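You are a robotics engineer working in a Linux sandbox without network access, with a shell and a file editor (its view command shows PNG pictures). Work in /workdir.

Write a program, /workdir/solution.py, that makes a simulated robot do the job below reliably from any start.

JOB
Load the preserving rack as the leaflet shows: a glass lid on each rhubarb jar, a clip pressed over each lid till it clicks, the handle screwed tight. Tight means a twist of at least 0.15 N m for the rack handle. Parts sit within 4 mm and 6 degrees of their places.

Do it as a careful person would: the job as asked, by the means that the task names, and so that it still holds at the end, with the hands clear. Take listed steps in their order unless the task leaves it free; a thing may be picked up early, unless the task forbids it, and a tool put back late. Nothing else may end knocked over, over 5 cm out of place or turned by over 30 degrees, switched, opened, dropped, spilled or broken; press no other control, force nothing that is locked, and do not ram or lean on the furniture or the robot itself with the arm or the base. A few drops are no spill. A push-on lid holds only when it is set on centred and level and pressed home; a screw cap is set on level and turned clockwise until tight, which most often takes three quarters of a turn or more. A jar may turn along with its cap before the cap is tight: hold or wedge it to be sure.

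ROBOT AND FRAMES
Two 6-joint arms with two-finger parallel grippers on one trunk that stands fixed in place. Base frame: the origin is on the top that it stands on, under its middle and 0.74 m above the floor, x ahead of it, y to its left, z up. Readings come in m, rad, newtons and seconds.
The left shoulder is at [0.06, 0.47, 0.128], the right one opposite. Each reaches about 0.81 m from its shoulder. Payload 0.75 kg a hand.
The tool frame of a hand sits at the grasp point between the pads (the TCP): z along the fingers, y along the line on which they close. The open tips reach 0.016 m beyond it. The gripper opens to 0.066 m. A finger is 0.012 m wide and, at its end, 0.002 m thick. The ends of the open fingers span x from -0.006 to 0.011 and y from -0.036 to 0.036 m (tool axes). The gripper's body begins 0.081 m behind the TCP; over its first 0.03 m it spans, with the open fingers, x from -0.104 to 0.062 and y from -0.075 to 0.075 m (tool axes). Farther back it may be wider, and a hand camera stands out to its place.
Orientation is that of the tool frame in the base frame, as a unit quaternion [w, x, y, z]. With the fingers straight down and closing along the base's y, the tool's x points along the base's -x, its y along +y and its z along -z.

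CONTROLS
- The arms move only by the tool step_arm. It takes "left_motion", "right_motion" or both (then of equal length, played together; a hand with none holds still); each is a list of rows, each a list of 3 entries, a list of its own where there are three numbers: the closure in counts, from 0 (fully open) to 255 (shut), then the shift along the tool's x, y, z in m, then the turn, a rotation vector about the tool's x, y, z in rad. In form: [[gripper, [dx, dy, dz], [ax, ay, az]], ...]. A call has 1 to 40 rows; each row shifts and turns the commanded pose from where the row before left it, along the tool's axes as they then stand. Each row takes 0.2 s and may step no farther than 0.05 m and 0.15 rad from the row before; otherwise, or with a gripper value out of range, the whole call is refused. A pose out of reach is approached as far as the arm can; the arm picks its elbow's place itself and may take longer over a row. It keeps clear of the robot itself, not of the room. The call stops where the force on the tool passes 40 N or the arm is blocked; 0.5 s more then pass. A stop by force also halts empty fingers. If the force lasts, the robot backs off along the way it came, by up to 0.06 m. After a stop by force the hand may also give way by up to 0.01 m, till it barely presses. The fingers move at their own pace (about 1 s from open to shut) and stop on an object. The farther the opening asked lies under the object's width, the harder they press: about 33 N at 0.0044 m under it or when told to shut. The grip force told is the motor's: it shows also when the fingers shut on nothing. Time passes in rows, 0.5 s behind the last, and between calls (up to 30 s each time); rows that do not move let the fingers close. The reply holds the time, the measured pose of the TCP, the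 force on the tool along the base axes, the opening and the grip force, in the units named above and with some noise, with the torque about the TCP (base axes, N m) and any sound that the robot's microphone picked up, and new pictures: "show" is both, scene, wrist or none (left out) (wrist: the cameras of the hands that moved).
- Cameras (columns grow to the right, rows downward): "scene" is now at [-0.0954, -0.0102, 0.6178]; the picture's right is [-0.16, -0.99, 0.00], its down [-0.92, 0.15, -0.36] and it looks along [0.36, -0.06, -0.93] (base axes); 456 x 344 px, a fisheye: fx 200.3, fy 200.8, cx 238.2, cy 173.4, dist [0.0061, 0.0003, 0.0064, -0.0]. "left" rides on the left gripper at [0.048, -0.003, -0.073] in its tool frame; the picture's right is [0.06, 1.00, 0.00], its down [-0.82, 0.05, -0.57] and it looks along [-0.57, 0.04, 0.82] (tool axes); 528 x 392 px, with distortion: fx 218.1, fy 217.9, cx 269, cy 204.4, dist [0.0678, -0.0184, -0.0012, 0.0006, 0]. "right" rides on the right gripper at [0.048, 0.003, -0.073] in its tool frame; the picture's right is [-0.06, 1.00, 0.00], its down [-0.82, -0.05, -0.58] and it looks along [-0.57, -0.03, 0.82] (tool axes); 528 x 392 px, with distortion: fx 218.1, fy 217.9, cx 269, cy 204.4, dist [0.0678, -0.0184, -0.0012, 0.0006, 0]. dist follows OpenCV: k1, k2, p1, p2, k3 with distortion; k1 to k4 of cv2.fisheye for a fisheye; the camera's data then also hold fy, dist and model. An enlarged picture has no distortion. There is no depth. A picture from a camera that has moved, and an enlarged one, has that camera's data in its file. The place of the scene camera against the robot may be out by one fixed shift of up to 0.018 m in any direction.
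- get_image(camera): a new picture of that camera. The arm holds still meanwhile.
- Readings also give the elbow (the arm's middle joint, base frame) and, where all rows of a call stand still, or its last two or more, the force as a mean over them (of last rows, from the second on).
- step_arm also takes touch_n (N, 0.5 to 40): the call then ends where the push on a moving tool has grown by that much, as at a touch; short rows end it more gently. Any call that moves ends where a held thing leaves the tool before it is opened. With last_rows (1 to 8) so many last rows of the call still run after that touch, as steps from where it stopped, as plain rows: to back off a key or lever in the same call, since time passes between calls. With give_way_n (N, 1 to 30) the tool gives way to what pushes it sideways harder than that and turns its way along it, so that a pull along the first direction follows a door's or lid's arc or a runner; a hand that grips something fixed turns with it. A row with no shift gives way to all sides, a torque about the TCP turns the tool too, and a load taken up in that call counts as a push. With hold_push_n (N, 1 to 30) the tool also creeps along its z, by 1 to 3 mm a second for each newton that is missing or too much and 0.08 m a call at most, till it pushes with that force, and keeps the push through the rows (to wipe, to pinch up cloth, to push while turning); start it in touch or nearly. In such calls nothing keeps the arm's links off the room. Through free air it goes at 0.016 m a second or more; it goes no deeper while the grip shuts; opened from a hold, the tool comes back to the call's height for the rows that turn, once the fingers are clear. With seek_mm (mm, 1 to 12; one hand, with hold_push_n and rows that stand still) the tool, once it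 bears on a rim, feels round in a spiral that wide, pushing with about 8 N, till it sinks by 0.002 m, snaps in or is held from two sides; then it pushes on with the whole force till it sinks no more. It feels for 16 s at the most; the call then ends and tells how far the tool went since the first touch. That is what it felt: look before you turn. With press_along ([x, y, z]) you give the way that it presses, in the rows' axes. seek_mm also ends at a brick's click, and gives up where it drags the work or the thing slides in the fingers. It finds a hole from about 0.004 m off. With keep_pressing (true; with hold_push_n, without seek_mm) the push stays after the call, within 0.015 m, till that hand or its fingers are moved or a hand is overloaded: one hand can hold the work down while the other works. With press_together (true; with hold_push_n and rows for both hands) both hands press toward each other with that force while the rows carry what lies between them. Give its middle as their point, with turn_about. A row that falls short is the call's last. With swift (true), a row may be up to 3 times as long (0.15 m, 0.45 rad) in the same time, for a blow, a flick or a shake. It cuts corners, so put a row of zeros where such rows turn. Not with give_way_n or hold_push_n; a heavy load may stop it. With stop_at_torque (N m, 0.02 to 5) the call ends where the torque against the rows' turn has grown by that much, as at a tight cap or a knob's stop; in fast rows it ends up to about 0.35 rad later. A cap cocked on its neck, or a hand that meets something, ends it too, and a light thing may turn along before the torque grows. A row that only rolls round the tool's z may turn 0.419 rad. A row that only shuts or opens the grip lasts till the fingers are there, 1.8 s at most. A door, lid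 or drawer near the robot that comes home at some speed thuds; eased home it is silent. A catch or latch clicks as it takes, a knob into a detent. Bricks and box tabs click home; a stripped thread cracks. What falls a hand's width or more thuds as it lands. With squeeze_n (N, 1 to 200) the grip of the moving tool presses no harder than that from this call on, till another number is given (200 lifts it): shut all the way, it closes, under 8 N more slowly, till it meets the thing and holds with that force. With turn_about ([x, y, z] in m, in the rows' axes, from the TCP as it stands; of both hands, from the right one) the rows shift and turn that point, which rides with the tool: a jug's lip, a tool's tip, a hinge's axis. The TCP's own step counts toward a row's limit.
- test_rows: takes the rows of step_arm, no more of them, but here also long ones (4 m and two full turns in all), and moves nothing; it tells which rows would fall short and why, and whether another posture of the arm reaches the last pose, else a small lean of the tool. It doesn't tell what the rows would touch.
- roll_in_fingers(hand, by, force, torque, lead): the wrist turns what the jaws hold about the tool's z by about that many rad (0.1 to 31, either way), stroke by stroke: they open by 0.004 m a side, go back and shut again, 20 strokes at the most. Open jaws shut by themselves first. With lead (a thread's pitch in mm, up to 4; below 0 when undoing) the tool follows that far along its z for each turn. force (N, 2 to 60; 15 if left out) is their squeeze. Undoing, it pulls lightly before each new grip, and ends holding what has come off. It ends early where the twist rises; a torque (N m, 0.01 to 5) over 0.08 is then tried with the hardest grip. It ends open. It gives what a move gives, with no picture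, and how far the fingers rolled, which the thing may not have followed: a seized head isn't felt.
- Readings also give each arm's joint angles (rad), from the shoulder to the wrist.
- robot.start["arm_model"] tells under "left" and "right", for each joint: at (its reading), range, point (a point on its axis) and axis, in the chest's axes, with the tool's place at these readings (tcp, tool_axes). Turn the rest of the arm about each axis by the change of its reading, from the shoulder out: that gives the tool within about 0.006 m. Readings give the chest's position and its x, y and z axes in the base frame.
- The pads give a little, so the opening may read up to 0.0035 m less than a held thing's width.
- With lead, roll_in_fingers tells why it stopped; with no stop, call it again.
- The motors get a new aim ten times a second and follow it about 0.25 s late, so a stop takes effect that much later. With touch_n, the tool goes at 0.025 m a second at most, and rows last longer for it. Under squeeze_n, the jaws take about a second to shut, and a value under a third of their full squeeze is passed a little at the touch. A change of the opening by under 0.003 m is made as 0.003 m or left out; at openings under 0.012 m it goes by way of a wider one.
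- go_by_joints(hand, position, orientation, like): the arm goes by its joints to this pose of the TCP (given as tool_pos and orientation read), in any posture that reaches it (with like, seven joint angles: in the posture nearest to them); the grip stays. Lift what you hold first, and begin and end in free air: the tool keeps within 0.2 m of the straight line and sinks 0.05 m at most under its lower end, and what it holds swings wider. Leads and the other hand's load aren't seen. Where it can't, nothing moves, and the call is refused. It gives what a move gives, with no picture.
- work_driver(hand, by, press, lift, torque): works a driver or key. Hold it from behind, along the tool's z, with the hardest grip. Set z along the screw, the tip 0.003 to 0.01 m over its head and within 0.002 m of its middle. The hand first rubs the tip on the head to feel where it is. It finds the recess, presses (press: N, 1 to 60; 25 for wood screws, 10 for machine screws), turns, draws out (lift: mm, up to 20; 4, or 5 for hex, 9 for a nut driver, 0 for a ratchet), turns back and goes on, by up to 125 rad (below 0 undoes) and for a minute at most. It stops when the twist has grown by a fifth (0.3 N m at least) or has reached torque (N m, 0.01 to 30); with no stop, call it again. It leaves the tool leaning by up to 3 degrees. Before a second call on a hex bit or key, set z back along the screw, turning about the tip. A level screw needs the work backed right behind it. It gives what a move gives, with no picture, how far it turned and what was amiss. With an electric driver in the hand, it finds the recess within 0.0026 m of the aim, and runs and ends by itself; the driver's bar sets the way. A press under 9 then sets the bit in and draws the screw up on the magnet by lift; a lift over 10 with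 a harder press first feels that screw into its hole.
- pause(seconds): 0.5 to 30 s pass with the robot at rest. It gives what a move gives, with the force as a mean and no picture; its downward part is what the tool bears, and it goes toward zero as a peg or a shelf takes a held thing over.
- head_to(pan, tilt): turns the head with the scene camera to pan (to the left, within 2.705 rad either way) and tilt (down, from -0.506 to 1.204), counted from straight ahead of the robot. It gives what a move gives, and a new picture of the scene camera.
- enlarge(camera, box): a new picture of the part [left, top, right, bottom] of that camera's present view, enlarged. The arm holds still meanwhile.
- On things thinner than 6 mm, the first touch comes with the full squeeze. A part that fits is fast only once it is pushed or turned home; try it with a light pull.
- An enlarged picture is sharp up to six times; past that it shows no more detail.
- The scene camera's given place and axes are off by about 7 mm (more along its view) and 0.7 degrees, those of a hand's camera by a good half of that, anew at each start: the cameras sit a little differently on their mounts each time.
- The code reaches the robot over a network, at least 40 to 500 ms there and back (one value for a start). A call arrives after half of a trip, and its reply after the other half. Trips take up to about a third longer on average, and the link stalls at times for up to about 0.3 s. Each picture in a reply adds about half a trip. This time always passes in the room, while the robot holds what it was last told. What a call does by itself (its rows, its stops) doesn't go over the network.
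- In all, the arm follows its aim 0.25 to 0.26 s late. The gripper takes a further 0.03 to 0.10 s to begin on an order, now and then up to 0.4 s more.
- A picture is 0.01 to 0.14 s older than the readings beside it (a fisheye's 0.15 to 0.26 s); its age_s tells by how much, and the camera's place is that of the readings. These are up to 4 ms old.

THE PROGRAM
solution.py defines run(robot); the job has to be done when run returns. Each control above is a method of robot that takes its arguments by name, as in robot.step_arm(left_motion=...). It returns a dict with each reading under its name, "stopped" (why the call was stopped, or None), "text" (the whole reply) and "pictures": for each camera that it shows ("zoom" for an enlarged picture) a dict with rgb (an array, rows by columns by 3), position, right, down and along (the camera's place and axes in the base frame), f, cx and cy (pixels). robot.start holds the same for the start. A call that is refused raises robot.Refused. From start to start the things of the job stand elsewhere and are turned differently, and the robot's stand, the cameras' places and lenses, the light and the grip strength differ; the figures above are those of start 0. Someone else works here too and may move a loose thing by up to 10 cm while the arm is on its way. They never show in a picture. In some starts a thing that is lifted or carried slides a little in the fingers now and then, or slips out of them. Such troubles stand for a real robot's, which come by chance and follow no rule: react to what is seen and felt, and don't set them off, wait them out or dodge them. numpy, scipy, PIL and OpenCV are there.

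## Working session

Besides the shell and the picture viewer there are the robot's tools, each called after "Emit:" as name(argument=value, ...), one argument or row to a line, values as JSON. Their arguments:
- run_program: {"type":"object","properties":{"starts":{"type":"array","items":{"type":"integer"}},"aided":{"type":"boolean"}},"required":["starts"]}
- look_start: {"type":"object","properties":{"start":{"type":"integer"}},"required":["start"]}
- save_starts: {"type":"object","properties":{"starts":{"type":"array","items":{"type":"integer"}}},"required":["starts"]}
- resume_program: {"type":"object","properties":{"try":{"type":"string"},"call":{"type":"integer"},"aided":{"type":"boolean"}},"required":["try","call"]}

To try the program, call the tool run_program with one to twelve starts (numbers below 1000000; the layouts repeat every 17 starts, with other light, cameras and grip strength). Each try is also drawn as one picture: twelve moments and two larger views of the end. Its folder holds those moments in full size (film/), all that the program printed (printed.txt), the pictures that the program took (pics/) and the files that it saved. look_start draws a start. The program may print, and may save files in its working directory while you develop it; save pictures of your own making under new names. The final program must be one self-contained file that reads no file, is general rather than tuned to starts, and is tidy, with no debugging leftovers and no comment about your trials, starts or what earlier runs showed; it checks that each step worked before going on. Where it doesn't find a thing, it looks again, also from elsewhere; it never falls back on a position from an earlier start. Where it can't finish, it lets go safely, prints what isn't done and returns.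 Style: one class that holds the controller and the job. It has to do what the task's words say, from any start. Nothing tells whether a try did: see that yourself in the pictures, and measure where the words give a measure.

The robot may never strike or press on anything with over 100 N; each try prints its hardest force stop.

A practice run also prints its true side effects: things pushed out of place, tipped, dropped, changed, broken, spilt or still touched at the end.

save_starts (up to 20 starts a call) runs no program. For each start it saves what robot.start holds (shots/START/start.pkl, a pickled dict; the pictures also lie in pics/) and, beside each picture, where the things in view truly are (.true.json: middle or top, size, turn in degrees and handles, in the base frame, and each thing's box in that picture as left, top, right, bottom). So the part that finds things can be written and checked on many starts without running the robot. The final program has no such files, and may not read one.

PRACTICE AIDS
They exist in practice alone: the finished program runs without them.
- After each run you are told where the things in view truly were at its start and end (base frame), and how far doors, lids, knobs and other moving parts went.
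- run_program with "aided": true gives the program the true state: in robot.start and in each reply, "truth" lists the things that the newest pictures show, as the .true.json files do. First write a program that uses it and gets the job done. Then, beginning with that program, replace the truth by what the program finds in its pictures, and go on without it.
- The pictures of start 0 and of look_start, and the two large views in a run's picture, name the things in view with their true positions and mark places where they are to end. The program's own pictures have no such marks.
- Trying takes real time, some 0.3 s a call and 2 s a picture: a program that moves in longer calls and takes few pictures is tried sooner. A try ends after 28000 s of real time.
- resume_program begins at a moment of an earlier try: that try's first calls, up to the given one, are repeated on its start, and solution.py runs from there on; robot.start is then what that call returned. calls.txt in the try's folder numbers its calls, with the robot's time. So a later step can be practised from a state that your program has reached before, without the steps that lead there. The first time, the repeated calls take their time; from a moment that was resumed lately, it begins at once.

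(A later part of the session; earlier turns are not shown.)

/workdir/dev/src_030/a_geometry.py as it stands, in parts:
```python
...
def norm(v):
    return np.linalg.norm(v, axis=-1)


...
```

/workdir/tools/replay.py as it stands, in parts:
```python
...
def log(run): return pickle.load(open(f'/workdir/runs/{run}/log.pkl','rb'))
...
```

```bash
cd /workdir; awk '$1>=532 && $1<=546' runs/030_start71/notes.txt | cut -c1-150; python3 - <<'E'
import sys; sys.path.insert(0,'/workdir/tools')
import replay as r, numpy as np
for run,a,b in (('030_start71',538,545),('030_start112',511,517),('030_start112',528,535),('030_start98',0,0)):
    L=r.log(run)
    for i in range(a,b):
        e=L[i-1]; 
        if e[0]!='step_arm': continue
        p=np.array(e[2]['left_tool_pos']); T=e[2].get('truth') or []
        c=min([t for t in T if t['name']=='spring clip'],key=lambda t:np.linalg.norm(t['centre']-p)); j=min([t for t in T if t['name']=='rhubarb jar'],key=lambda t:np.linalg.norm(t['centre']-p))
        print(run,i,e[1].get('hold_push_n'),'t',e[2]['time_s'],p,e[2]['left_ft_force'],'clip',c['centre'],c['tilt'],'jar',j['centre'])
E
```

```text
532   glide l [-0.2  0.7  0. ] err [-0.2  0.8 -0.5] trim [-0.8 -3.7 -1.6  4.5 -1.1  1.5] F [ 3.2 -3.9  5.1]
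532 over clip [ 0.2  0.6 30.1] tilt 0.3
533   glide l [ 0.  0. -8.] err [0.6 0.7 2.3] trim [-0.8 -3.7 -1.6  4.5 -1.1  1.5] F [ 5.  -3.   4.9]
534   glide l [ -0.6  -0.7 -10.3] err [1.3 0.5 2. ] trim [-0.8 -3.7 -1.6  4.5 -1.1  1.5] F [ 3.1 -3.4  5.5]
535   glide l [ -1.3  -0.5 -10. ] err [0.6 0.7 0.1] trim [-0.8 -3.7 -1.6  4.5 -1.1  1.5] F [ 5.1 -4.1  4.7]
536   glide l [-0.6 -0.7 -2.6] err [0.7 0.7 0.8] trim [-0.8 -3.7 -1.6  4.5 -1.1  1.5] F [ 4.5 -4.9  9. ]
537   glide l [-0.7 -0.7 -3.3] err [1.4 0.3 2.4] trim [-0.8 -3.7 -1.6  4.5 -1.1  1.5] F [ 5.5 -5.1  9.8]
538   glide l [-1.4 -0.3 -4.9] err [1.4 0.1 3.7] trim [-0.8 -3.7 -1.6  4.5 -1.1  1.5] F [10.5 -9.3 16.4]
539   glide l [-1.4 -0.1 -6.2] err [1.7 0.  6.1] trim [-0.8 -3.7 -1.6  4.5 -1.1  1.5] F [ 9.9 -8.  17.6]
539 lowered 2.2
540 pressed 14 False
541 pressed 22 False
542 pressed 30 False
543 TEXT heard: snap
543   glide l [ 0.  0. 38.] err [ -1.4  -0.8 -14.9] trim [  1.5 -16.3 -29.9   2.7  19.4   0.5] F [-14.3  11.1  -8.7]
545   glide l [ 1.7  0.1 26. ] err [ 0.3  0.3 -3.7] trim [ -1.3 -12.5   3.    3.3  -4.3   1.9] F [-17.9  13.9  -9.8]
546 held clip shift [-1.3 -0.5 -0.5] turn [ 0.2 -0.4  0.1] q 0.44 skew [ 5.3 -1.1  0. ]
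546 locate rack shift [-0.7  0.9  1.2] turn [-0.   0.1  0.5] q 0.41 skew [ 5.3 -1.1  0. ]
546 locate rack shift [-0.7  0.9  1.2] turn [-0.   0.1  0.5] q 0.41 skew [ 5.3 -1.1  0. ]
030_start71 538 None t 838.7 [0.4 0.1 0.1] [10.5, -9.3, 16.4] clip [0.44, 0.126, 0.089] 0 jar [0.437, 0.126, 0.045]
030_start71 539 None t 840.0 [0.4 0.1 0.1] [9.9, -8.0, 17.6] clip [0.44, 0.126, 0.089] 0 jar [0.437, 0.126, 0.045]
030_start71 540 14 t 842.8 [0.4 0.1 0.1] [4.8, -4.7, 18.9] clip [0.44, 0.126, 0.089] 1 jar [0.437, 0.126, 0.044]
030_start71 541 22 t 845.5 [0.4 0.1 0.1] [5.2, -4.1, 27.2] clip [0.44, 0.125, 0.088] 0 jar [0.437, 0.126, 0.044]
030_start71 542 30 t 848.2 [0.4 0.1 0.1] [6.2, -3.8, 35.3] clip [0.441, 0.125, 0.088] 0 jar [0.437, 0.126, 0.044]
030_start71 543 None t 850.6 [0.4 0.1 0.1] [-14.3, 11.1, -8.7] clip [0.439, 0.126, 0.111] 1 jar [0.438, 0.126, 0.067]
030_start112 511 None t 837.7 [0.4 0.1 0.1] [8.2, -9.5, 7.3] clip [0.428, 0.109, 0.089] 3 jar [0.426, 0.111, 0.045]
030_start112 512 None t 839.1 [0.4 0.1 0.1] [2.2, -2.6, 11.0] clip [0.428, 0.109, 0.088] 3 jar [0.426, 0.111, 0.045]
030_start112 513 14 t 841.9 [0.4 0.1 0.1] [5.2, -7.0, 18.7] clip [0.429, 0.108, 0.088] 2 jar [0.426, 0.111, 0.045]
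030_start112 514 22 t 844.7 [0.4 0.1 0.1] [2.5, -5.3, 27.7] clip [0.43, 0.107, 0.088] 1 jar [0.426, 0.11, 0.045]
030_start112 515 30 t 847.5 [0.4 0.1 0.1] [3.2, -4.6, 35.4] clip [0.43, 0.107, 0.088] 1 jar [0.426, 0.11, 0.045]
030_start112 516 None t 849.9 [0.4 0.1 0.1] [-10.3, 11.8, -5.2] clip [0.429, 0.109, 0.114] 2 jar [0.426, 0.111, 0.045]
030_start112 528 None t 865.5 [0.4 0.1 0.1] [4.0, -5.7, 12.0] clip [0.428, 0.11, 0.089] 3 jar [0.426, 0.111, 0.045]
030_start112 529 None t 866.7 [0.4 0.1 0.1] [8.0, -9.2, 16.0] clip [0.428, 0.109, 0.089] 2 jar [0.426, 0.111, 0.045]
030_start112 530 14 t 869.5 [0.4 0.1 0.1] [5.0, -6.5, 17.3] clip [0.429, 0.109, 0.088] 2 jar [0.426, 0.111, 0.045]
030_start112 531 22 t 872.2 [0.4 0.1 0.1] [2.9, -4.9, 27.4] clip [0.429, 0.108, 0.088] 1 jar [0.426, 0.11, 0.045]
030_start112 532 30 t 875.0 [0.4 0.1 0.1] [-0.2, -1.9, 32.8] clip [0.429, 0.107, 0.088] 0 jar [0.426, 0.11, 0.045]
030_start112 533 None t 877.5 [0.4 0.1 0.1] [-12.4, 11.1, -7.7] clip [0.428, 0.11, 0.109] 2 jar [0.427, 0.111, 0.065]
```

```bash
cd /workdir; wc -l src/*.py; cat src/d_job.py
```

```text
  152 src/a_geometry.py
  394 src/b_vision.py
    1 src/blob.py
  407 src/c_control.py
  515 src/d_job.py
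   35 src/t1.py
   50 src/t2.py
   16 src/t3.py
   39 src/t4.py
    4 src/t5.py
    4 src/t6.py
   20 src/t7.py
   56 src/z_dev.py
 1693 total
    # ------------------------------------------------------------ picking up and putting down

    @staticmethod
    def grasp_point(part, R):
        """Where the TCP belongs.  Leaning fingers take a clip higher, so that their edges clear its strip."""
        forward = R[:, 2] * FLAT * (part.kind is CLIP)
        return part.p + UP * (part.kind.grip + 0.006 * norm(forward)) + 0.003 * forward - R[:, 2] * part.kind.depth

    def grasp_axes(self, arm, part):
        """The least leaning way to take the part that is in reach and clear of its neighbours, with its cost.

        A clip is taken square on, unless it is so far off that only a grasp askew reaches it.
        """
        toward, obstacles = bearing(arm.name, part.p), self.obstacles(but=part)
        if part.kind is CLIP:
            headings = [(yaw_of(part.R) + side + askew, 1.6 * abs(askew))
                        for side in (-np.pi / 2, np.pi / 2) for askew in np.radians(np.arange(-24, 25, 8))]
        else:
            headings = [(toward + aside, 0) for aside in np.radians(np.arange(-90, 91, 15))]
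        lift = 0.06 if part.kind is HANDLE else 0.025
        options = [(np.inf, hand_axes(toward))]
        for heading, cost in headings:
            for lean in np.radians(np.arange(0, 73, 2.5)):
                R = hand_axes(heading, lean)
                p = self.grasp_point(part, R)
                if in_reach(arm.name, p, R) and in_reach(arm.name, p + lift * UP, R):
                    jam = self.intrusion(p + gripper_points(FULL_OPENING) @ R.T, obstacles, 0.006) + 0.004
                    cost += max(lean, 3 * lean - 1.9) + 0.15 * abs(wrap(heading - toward)) + 60 * max(jam, 0)
                    options.append((cost, R))
                    break
        return min(options, key=lambda option: option[0])

    def grasp_pose(self, arm, part):
        cost, R = self.grasp_axes(arm, part)
        if cost == np.inf:
            raise RuntimeError(f"the {part.kind.name} is out of reach")
        return self.grasp_point(part, R), R

    def reach_for(self, arm, part):
        """Brings the open fingers round the part, looking twice on the way."""
        of_kind, sure = part.kind, min(part.kind.sure, SURE)
        above = UP * (of_kind.height - of_kind.grip + 0.024 - of_kind.depth)
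        goal, R = self.grasp_pose(arm, part)
        self.travel(arm, goal + above - 0.04 * R[:, 2], R)
        self.locate(arm, self.hand_view(arm), [part], part.p + UP * of_kind.mark, 0.026, sure)
        goal, R = self.grasp_pose(arm, part)
        self.glide(arm, [(goal + above, R)], 0.015)
        self.locate(arm, self.hand_view(arm), [part], part.p + UP * of_kind.mark, 0.006, sure)
        if of_kind is CLIP:
            self.grip(arm, 0.036)
        goal, R = self.grasp_pose(arm, part)
        self.glide(arm, [(goal + 0.7 * above, R)], 0.008)
        self.steer(arm, np.zeros(3), goal + 0.7 * above, 0.001, 0.004)
        self.steer(arm, np.zeros(3), goal, 0.001, 0.0012)

    def shut_on(self, arm, part):
        self.grip(arm, 0)
        self.note("grip", part.kind.name, round(self.opening(arm), 4), np.degrees(tilt_of(-self.pose(arm)[1])).round())
        if abs(self.opening(arm) - part.kind.width) > min(0.005, part.kind.width / 2):
            raise RuntimeError(f"the fingers missed the {part.kind.name}")

    def pick(self, arm, part):
        self.reach_for(arm, part)
        p, R = self.pose(arm)
        self.shut_on(arm, part)
        if part.kind is CLIP and self.opening(arm) < CLIP.width + 0.0007:
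            part.R = about_z(wrap(heading_of(R) + np.pi / 2 - yaw_of(part.R), np.pi)) @ part.R
        slide = R[:, 1] * (R[:, 1] @ (p - part.p - UP * part.kind.grip))
        arm.held, part.grasp = part, (R.T @ (part.p + slide - p), R.T @ part.R)
        if part.kind is not HANDLE and norm((part.p - self.rack.p)[:2]) > 0.12:
            self.vacated.append(part.p)
        self.shift(arm, UP * (0.052 if part.kind is HANDLE else 0.016), 0.006)
        self.check_grasp(arm, self.hand_view(arm))

    def check_grasp(self, arm, view):
        if not self.locate_held(arm, view):
            raise RuntimeError(f"the {arm.held.kind.name} has shifted in the fingers")

    def let_go(self, arm):
        """Opens the fingers and draws them back."""
        narrow = self.opening(arm) < 0.04
        if arm.held:
            self.carried(arm).R = about_z(yaw_of(arm.held.R))
        arm.held = None
        self.grip(arm, self.opening(arm) + 0.017 if narrow else FULL_OPENING)
        p, R = self.pose(arm)
        clear = [(p - 0.045 * R[:, 2], R)]
        self.glide(arm, clear, 0.01)
        if not arm.aim_known:
            self.fix_aim(arm)
            self.glide(arm, clear, 0.01)
        if narrow:
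            self.grip(arm, FULL_OPENING)

    @staticmethod
    def holding_pose(arm, foot, yaw):
        """The pose of the tool that has the held part upright at that place."""
        p, R = arm.held.grasp
        R = about_z(yaw) @ R.T
        return foot - R @ p, R

    def placing_yaw(self, arm, foot, hover, yaws=None):
        """The turn of the held part with which the hand has most room and ease at that place."""
        obstacles, options = self.obstacles(), []
        for yaw in np.radians(np.arange(0, 360, 10)) if yaws is None else yaws:
            p, R = self.holding_pose(arm, foot, yaw)
            jam = self.intrusion(p + gripper_points(FULL_OPENING)[4:] @ R.T, obstacles, 0.006) + 0.006
            twist = wrap(heading_of(R) - bearing(arm.name, foot))
            wrist_straight = max(0.45 - joints_for(arm.name, p, R)[4], 0)
            far = sum(not in_reach(arm.name, p + height * UP, R) for height in (0, hover))
            awkward = not all(in_reach(arm.name, *pose) for pose in between(self.pose(arm), (p, R), 0.04, 0.12))
            options.append((abs(twist) + 200 * max(jam, 0) + 4 * wrist_straight + 10 * far + 2 * awkward, yaw))
        return min(options)[1]

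    def lower(self, arm, z, doubt, least_step=0.0025, least_lag=0.0025):
        """Lowers the held part in steps until it bears on something; returns how far over z that is.

        Within `doubt` of z the steps are small, and it goes no farther than that under z.  Friction
        alone can hold the hand back, so the higher it stalls, the farther it has to lag.
        """
        p, R = self.pose(arm)
        over = self.carried(arm).p[2] - z
        while over > -doubt:
            step = np.clip(over - doubt, least_step, 0.008)
            p = p - step * UP
            self.glide(arm, [(p, R)], 0.004, learn=False)
            before, over = over, self.carried(arm).p[2] - z
            if before - over < 0.3 * step and self.pose(arm)[0][2] - p[2] > np.clip(over, least_lag, 0.007):
                break
        self.note("lowered", round(over * 1e3, 1))
        return over

    def free_spots(self, part):
        """Places on the part's own board from which others have been taken."""
        others = self.obstacles(but=part)
        return [spot for spot in self.vacated if np.all(norm(others[:, :2] - spot[:2]) > others[:, 2] + 0.045)]

    def put_down(self, arm, spot):
        for _ in range(2):
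            self.travel(arm, *self.holding_pose(arm, spot + 0.02 * UP, self.placing_yaw(arm, spot, 0.02)))
            if self.locate_held(arm, self.hand_view(arm)):
                break
        self.lower(arm, spot[2], 0.012, least_lag=0.005)
        self.let_go(arm)

    def bring_near(self, part):
        """Moves a part that is too far for the left hand's upright grasp to a nearer place."""
        spots = [spot for spot in self.free_spots(part) if norm(spot - part.p) < 0.3 and
                 norm(spot - SHOULDER["left"]) < norm(part.p - SHOULDER["left"]) - 0.02]
        if spots:
            arm = min((self.left, self.right), key=lambda arm: self.grasp_axes(arm, part)[0])
            if arm is self.right:
                self.rest(self.left)
            self.pick(arm, part)
            self.put_down(arm, min(spots, key=lambda spot: norm(spot - SHOULDER["left"])))
            if arm is self.right:
                self.rest(arm)

    def take(self, of_kind):
        """Picks up the handiest loose part of the kind with the left hand."""
        parts = [part for part in self.loose if part.kind is of_kind]
        if not parts:
            raise RuntimeError(f"no {of_kind.name} is in sight")
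        part = min(parts, key=lambda part: self.grasp_axes(self.left, part)[0] + norm(part.p - SHOULDER["left"]))
        if self.grasp_axes(self.left, part)[0] > of_kind.lean:
            self.bring_near(part)
        self.pick(self.left, part)

    # ------------------------------------------------------------ loading the rack

    def on_rack(self, point):
        return self.rack.p + self.rack.R @ point

    def seat(self, slot, of_kind):
        """Where the foot of the slot's next part belongs."""
        middle = slot.parts[-1].p if slot.parts else self.on_rack(slot.point)
        return middle * FLAT + UP * (self.rack.p[2] + of_kind.seat + 0.0015)

    def look_at_rack(self, point=np.zeros(3)):
        arm = self.left
        height = max(part.p[2] + part.kind.height for part in self.assembly()) + 0.09
        heading = bearing(arm.name, self.on_rack(point))
        self.travel(arm, self.on_rack(point) + about_z(heading) @ [-0.02, 0, height], hand_axes(heading, 0.1))
        view = self.hand_view(arm)
        self.locate_rack(view, point + CUP_RIM * UP, 0.03)
        return view

    def seat_yaws(self, of_kind):
        """Clips lie along the rack; the handle is held so that the camera sees between the jars to its foot."""
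        if of_kind is CLIP:
            return yaw_of(self.rack.R) + np.array([0, np.pi])
        if of_kind is HANDLE:
            return yaw_of(self.rack.R) - heading_of(self.left.held.grasp[1].T) + np.arange(4) * np.pi / 2

    def hover(self, slot):
        """Brings the held part just over its seat, looking at both."""
        arm, part = self.left, self.left.held
        of_kind = part.kind
        heights = (0.1, 0.05, 0.015, 0.004) if of_kind is HANDLE else (0.022, 0.016, 0.005)

        def over_seat(height):
            return self.seat(slot, of_kind) + UP * (of_kind.entry + height)

        for _ in range(TRIES):
            yaw = self.placing_yaw(arm, self.seat(slot, of_kind), of_kind.entry + heights[0], self.seat_yaws(of_kind))
            self.travel(arm, *self.holding_pose(arm, over_seat(heights[0]), yaw))
            yaw -= yaw_of(self.rack.R)
            for height in heights[1:]:
                view = self.hand_view(arm)
                self.check_grasp(arm, view)
                self.locate_rack(view, slot.point + UP * (of_kind.seat + of_kind.entry), 0.012 if height == heights[1] else 0)
                if norm((self.carried(arm).p - over_seat(0))[:2]) > 0.02:
                    break
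                self.glide(arm, [self.holding_pose(arm, over_seat(height), yaw + yaw_of(self.rack.R))], 0.006)
                self.steer(arm, part.grasp[0], over_seat(height))
            else:
                return
        raise RuntimeError("the rack does not stay in its place")

    def press_clip(self):
        arm = self.left
        for force in (14, 22, 30):
            if not self.clicked:
                self.play(arm, self.still(arm, 10), hold_push_n=force, press_along=(self.pose(arm)[1].T @ -UP).tolist())
                self.lose_aim(arm)
                self.note("pressed", force, self.clicked)
        return self.clicked

    def find_stud(self):
        """Sinks the handle's foot onto the stud; tells whether it is on.

        The pictures leave the distance along the line of sight in doubt.  A touch on the stud, off its
        middle, settles that and gives the height under which the foot can only have sunk.
        """
        arm, handle = self.left, self.left.held
        top = self.seat(self.stud, HANDLE) + UP * HANDLE.entry
        sight = top - self.hand_view(arm).eye
        level = about_z(np.arctan2(sight[1], sight[0]))
        self.steer(arm, handle.grasp[0], top + level @ [0.0045, 0, 0.005])
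        over = self.lower(arm, top[2], 0.006, 0.0015)
        self.note("down", self.stud)
        if abs(over) > 0.006:
            return False
        top = top + sight * over / sight[2]
        for along, across in (0, 0), (-1, 0), (1, 0), (0, 1), (0, -1), (-2, 0), (-1, 1), (-1, -1), (1, 1), (1, -1), (2, 0):
            goal = top + level @ [0.0016 * along, 0.0016 * across, 0.003]
            self.shift(arm, 0.007 * UP, 0.004)
            if tilt_of(self.carried(arm).R) > 0.03:
                self.glide(arm, [self.holding_pose(arm, goal + 0.002 * UP, yaw_of(handle.R))], 0.004)
            self.steer(arm, handle.grasp[0], goal, 0.0006, 0.0012)
            self.note("over", self.stud)
            self.lower(arm, top[2] - HANDLE.entry, 0.008, 0.0015)
            self.play(arm, self.still(arm, 5))
            sunk = self.carried(arm).p[2] < top[2] - 0.0024
            self.locate_held(arm, self.hand_view(arm))
            self.note("down", self.stud)
            if sunk and -0.007 < self.carried(arm).p[2] - top[2] < -0.002:
                return True
        return False

    def set_home(self, slot):
        """Brings the hovering part onto its seat; tells whether it got there."""
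        of_kind = self.left.held.kind
        if of_kind is HANDLE:
            return self.find_stud()
        over = self.lower(self.left, self.seat(slot, of_kind)[2], 0.005)
        return over < max(0.0035, of_kind.entry / 2.5) and (of_kind is not CLIP or self.press_clip())

    def put(self, slot):
        """Puts the held part on its seat and lets go."""
        arm, of_kind = self.left, self.left.held.kind
        slot.tried, self.clicked = True, False
        for _ in range(TRIES):
            self.hover(slot)
            self.note("over", slot)
            if self.set_home(slot):
                return self.let_go(arm)
            self.shift(arm, UP * (of_kind.entry + 0.012), 0.006)
        raise RuntimeError(f"the {of_kind.name} does not go home")

    def inspect(self, view, slot, part):
        """Looks for the part about the slot's seat; tells whether it is there, and whether it sits right.

        A picture tells little along the line of sight, so the part is taken to lie as near to the
        seat's height as that line allows.  A clip sits right if it has clicked.
        """
        part.p = self.seat(slot, part.kind)
        mark = part.p + UP * part.kind.mark
        shift, spin, quality = self.fit(view, [part], mark, 0.01, 0.06)
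        sight = mark - view.eye
        offset = shift - sight * (shift[2] - np.clip(shift[2], -0.002, 0.002)) / sight[2]
        there = quality > part.kind.sure and shift[2] > -0.007
        right = there and norm(offset[:2]) < 0.0045 and shift[2] < 0.008 and tilt_of(spin) < 0.1
        if part.kind is CLIP:
            right = self.clicked
        if there:
            part.p, part.R = part.p + (np.clip(offset, -0.002, 0.002) if right else shift), about_z(yaw_of(spin)) @ part.R
        self.note("inspect", part, shift * 1e3, offset * 1e3, np.degrees([tilt_of(spin), wrap(yaw_of(part.R) - yaw_of(self.rack.R), np.pi)]), round(quality, 2))
        return there, right

    def load(self, of_kind):
        """Puts one more part of the kind in its place, and checks that it sits there."""
        arm = self.left
        if of_kind is HANDLE:
            slot = self.stud
        else:
            source = np.mean([part.p for part in self.loose if part.kind is of_kind] or [self.rack.p], axis=0)
            slot = max(self.cups, key=lambda cup: (-len(cup.parts), cup.tried, norm(self.on_rack(cup.point) - source)))
        part, there, right = new_part(of_kind, self.seat(slot, of_kind), yaw_of(self.rack.R)), False, False
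        if slot.tried and not arm.held:
            there, right = self.inspect(self.look_at_rack(slot.point), slot, part)
        if not right:
            if there:
                self.loose.append(part)
                self.pick(arm, part)
            elif not arm.held:
                self.take(of_kind)
            part = arm.held
            self.put(slot)
            view = self.hand_view(arm)
            self.locate_rack(view, slot.point + UP * of_kind.seat, 0)
            if not self.inspect(view, slot, part)[1] and not self.inspect(self.look_at_rack(slot.point), slot, part)[1]:
                raise RuntimeError(f"the {of_kind.name} does not sit right")
        self.loose, slot.tried = without(self.loose, [part]), False
        slot.parts.append(part)

    def screw_handle(self):
        """Turns the handle clockwise, stroke by stroke, until it is tight."""
        arm, (handle,) = self.left, self.stud.parts
        R = hand_axes(bearing(arm.name, handle.p))
        self.travel(arm, self.grasp_point(handle, R) + 0.045 * UP, R)
        self.locate_rack(self.hand_view(arm), UP * HANDLE.grip, 0.01)
        knob = self.on_rack(UP * (HANDLE.seat + HANDLE.grip))
        self.glide(arm, [(knob + 0.03 * UP, R)], 0.008)
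        self.steer(arm, np.zeros(3), knob + 0.03 * UP)
        self.steer(arm, np.zeros(3), knob)
        twists = [0.0]
        for _ in range(9):
            self.grip(arm, 0.05)
            self.roll(arm, -2.6 - self.read_joints(arm)[5])
            self.shut_on(arm, handle)
            while self.read_joints(arm)[5] < 2.45:
                step = np.clip(TIGHT + 0.03 - twists[-1], 0.07, 0.25)
                self.roll(arm, step)
                self.screwed += step
                twists.append(self.twist(arm))
                self.note("screw", round(self.screwed, 2), round(self.twist(arm), 3), self.pose(arm)[0] * 1e3, self.now["left_ft_force"])
                if twists[-1] >= TIGHT or min(twists[-5:]) >= FIRM:
                    self.let_go(arm)
                    if self.screwed < THREAD:
                        raise RuntimeError("the handle jams before it is down")
                    self.look_at_rack()
                    return
        raise RuntimeError("the handle does not get tight")

    # ------------------------------------------------------------ the leaflet

    def find_leaflet(self):
        """Finds the leaflet round where it was last; returns it as seen."""
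        middle, found = self.leaflet.p if self.leaflet else np.array([0.25, 0.3, 0.0]), []
        for aside, tilt in (0, 1.1), (0.5, 1.2), (-0.5, 0.95):
            view = self.face(0.65 * np.arctan2(middle[1], middle[0]) + aside, tilt)
            rough = spot_leaflet(view, middle, grid(0.24, 0.015), np.radians(np.arange(-12, 97, 6)))
            found += [rough, spot_leaflet(view, rough[1].p, grid(0.09, 0.006, (-0.012, 0, 0.012)),
                                          yaw_of(rough[1].R) + np.radians(np.arange(-4, 5, 2)))]
            quality, leaflet = best_of(found)
            self.note("leaflet", view, quality, leaflet)
            if quality > 0.4:
                break
        if quality < SURE:
            raise RuntimeError("the leaflet is not in sight")
        if tilt_of(leaflet.R) < 0.06:
            leaflet.R = about_z(yaw_of(leaflet.R))
        drop = UP * (0.096 * np.sin(tilt_of(leaflet.R)) - leaflet.p[2])
        leaflet.p = leaflet.p + drop
        if not self.leaflet:
            self.scene_shift = drop
            self.leaflet_home = (leaflet.p + 0.13 * leaflet.R[:, 2]) * FLAT, about_z(yaw_of(leaflet.R))
        if not self.leaflet_known or norm(leaflet.p - self.leaflet.p) > 0.06:
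            self.leaflet = leaflet
        return leaflet

    def follow_lane(self, arm, p, R, height):
        """Takes the hand along the lane to where it holds the leaflet at that pose, or to a height above that."""
        self.fix_aim(arm)
        start, end = self.pose(arm)[0][0] + 0.02, p[0]
        stops = [stop for stop in LANE if min(start, end) + 0.02 < stop[0][0] < max(start, end) - 0.02]
        stops = stops[::1 if start > end else -1] + [(p, R)]
        if arm.held:
            stops = [self.clear_place(*pose) for leg in zip([(arm.held.p * FLAT, about_z(yaw_of(arm.held.R)))] + stops, stops)
                     for pose in between(*leg, 0.04, 0.15)]
        poses = [(foot + axes @ RIDGE_GRASP + height * UP, axes @ RIDGE_AXES) for foot, axes in stops]
        if not arm.held:
            poses = [(np.maximum(place, [-1, -1, poses[-1][0][2]]), axes) for place, axes in self.raised_path(arm, poses)] + poses[-1:]
        self.glide(arm, poses, 0.022, learn=False)

    def move_leaflet(self, p, R):
        """Carries the leaflet by its ridge to that pose; the hand then knows its place better than the head."""
        arm, leaflet, self.leaflet_known = self.left, self.leaflet, False
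        grasp = leaflet.p + leaflet.R @ RIDGE_GRASP, leaflet.R @ RIDGE_AXES
        self.follow_lane(arm, leaflet.p - 0.072 * grasp[1][:, 2], leaflet.R, 0)
        self.glide(arm, [grasp], 0.012, learn=False)
        self.shut_on(arm, leaflet)
        arm.held, leaflet.grasp = leaflet, (-RIDGE_AXES.T @ RIDGE_GRASP, RIDGE_AXES.T)
        self.shift(arm, 0.036 * UP, learn=False)
        self.follow_lane(arm, p, R, 0.04)
        self.lower(arm, 0.002, 0.004)
        self.let_go(arm)
        self.shift(arm, 0.04 * UP, learn=False)
        self.leaflet_known = True

    def park_leaflet(self):
        self.find_leaflet()
        self.move_leaflet(*LANE[-1])

    def clear_place(self, p, R):
        """The pose nearest to the given one at which the leaflet's foot is clear of everything."""
        obstacles = np.vstack([self.obstacles(but=self.leaflet), [*SHOULDER["left"][:2], 0.105, 0], [0, 0, 0.06, 0]])
        options = []
        for angle in 0, -0.15, 0.15, -0.3, 0.3:
            axes, places = about_z(angle) @ R, p + grid(0.15, 0.005)
            local = (obstacles[:, :2] - places[:, None, :2]) @ axes[:2, :2]
            room = (norm(np.maximum(np.abs(local) - [0.21, 0.096], 0)) - obstacles[:, 2]).min(1)
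            cost = norm(places - p) + 0.06 * abs(angle) + 10 * np.maximum(0.012 - room, 0)
            options.append((-cost.min(), (places[cost.argmin()], axes)))
        return best_of(options)[1]

    def return_leaflet(self):
        p, R = self.clear_place(*self.leaflet_home)
        self.note("place", (p - self.leaflet_home[0]) * 1e3, np.degrees(yaw_of(R) - yaw_of(self.leaflet_home[1])))
        self.find_leaflet()
        self.move_leaflet(p, R)
        self.rest(self.left)
        seen = self.find_leaflet()
        if norm(seen.p - p) > 0.03 or tilt_of(seen.R) > 0.06:
            self.leaflet_known = False
            raise RuntimeError("the leaflet is not back in its place")

    # ------------------------------------------------------------ the order of the steps

    def get_ready(self):
        for arm in self.left, self.right:
            self.fix_aim(arm)
            self.find_lens(arm)
        self.rest(self.right)
        p, R = self.pose(self.left)
        self.glide(self.left, [(p * FLAT + 0.34 * UP, R)])

    def take_stock(self):
        """Surveys the table, and corrects that by how far off the hand finds the rack to be."""
        self.withdraw()
        self.survey()
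        seen = self.rack.p
        self.look_at_rack()
        self.find_lens(self.left)
        self.look_at_rack()
        error, (home, axes) = self.rack.p - seen, self.leaflet_home
        self.note("error", error * 1e3)
        if norm(error) < 0.045:
            self.scene_shift, self.leaflet_home = self.scene_shift + error, (home + error * FLAT, axes)
            self.leaflet.p = self.leaflet.p + self.leaflet.R[:, 0] * (axes[:, 0] @ error)
            for part in self.loose:
                part.p = part.p + error * FLAT

    def free_hands(self):
        """Sets down what is held and takes the hands up, open."""
        for arm in self.left, self.right:
            if arm.held and arm.held.kind is not LEAFLET:
                self.shift(arm, 0.015 * UP, learn=False)
                spots = self.free_spots(arm.held)
                self.put_down(arm, min(spots or self.vacated, key=lambda spot: norm(spot - arm.held.p)))
            elif arm.held:
                self.lower(arm, 0.002, 0.004)
                self.let_go(arm)
            elif arm.jaws != OPEN or not arm.aim_known:
                self.let_go(arm)

    def withdraw(self):
        self.free_hands()
        self.rest(self.right)
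        self.rest(self.left)

    def start_over(self):
        """Gets ready to repeat a step.  The handle would not stand on the table, so it stays in the hand."""
        if self.left.held and self.left.held.kind is HANDLE:
            self.shift(self.left, 0.02 * UP, learn=False)
        else:
            self.take_stock()

    def attempt(self, step, recover):
        """Tries the step until it works, recovering between the tries; tells whether it did."""
        for count in range(TRIES):
            try:
                if count:
                    recover()
                step()
                return True
            except (RuntimeError, self.robot.Refused) as trouble:
                print(f"At {self.now['time_s']:.0f} s: {trouble}.")
                self.note("trouble", trouble)
        return False

    def run(self):
        steps = [(f"{of_kind.name} {number}", partial(self.load, of_kind)) for of_kind in (JAR, LID, CLIP) for number in (1, 2, 3, 4)]
        steps += [("setting the handle on", partial(self.load, HANDLE)), ("screwing the handle tight", self.screw_handle)]
        if all(self.attempt(step, self.withdraw) for step in (self.get_ready, self.park_leaflet, self.take_stock)):
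            while steps and self.attempt(steps[0][1], self.start_over):
                self.note("done", steps[0][0])
                steps.pop(0)
        undone = [name for name, _ in steps]
        self.attempt(self.withdraw, self.free_hands)
        if self.leaflet and not self.attempt(self.return_leaflet, self.withdraw):
            undone.append("putting the leaflet back")
            self.attempt(self.free_hands, self.free_hands)
        print("Not done: " + ", ".join(undone) + "." if undone else "The rack is loaded and its handle is tight.")
```

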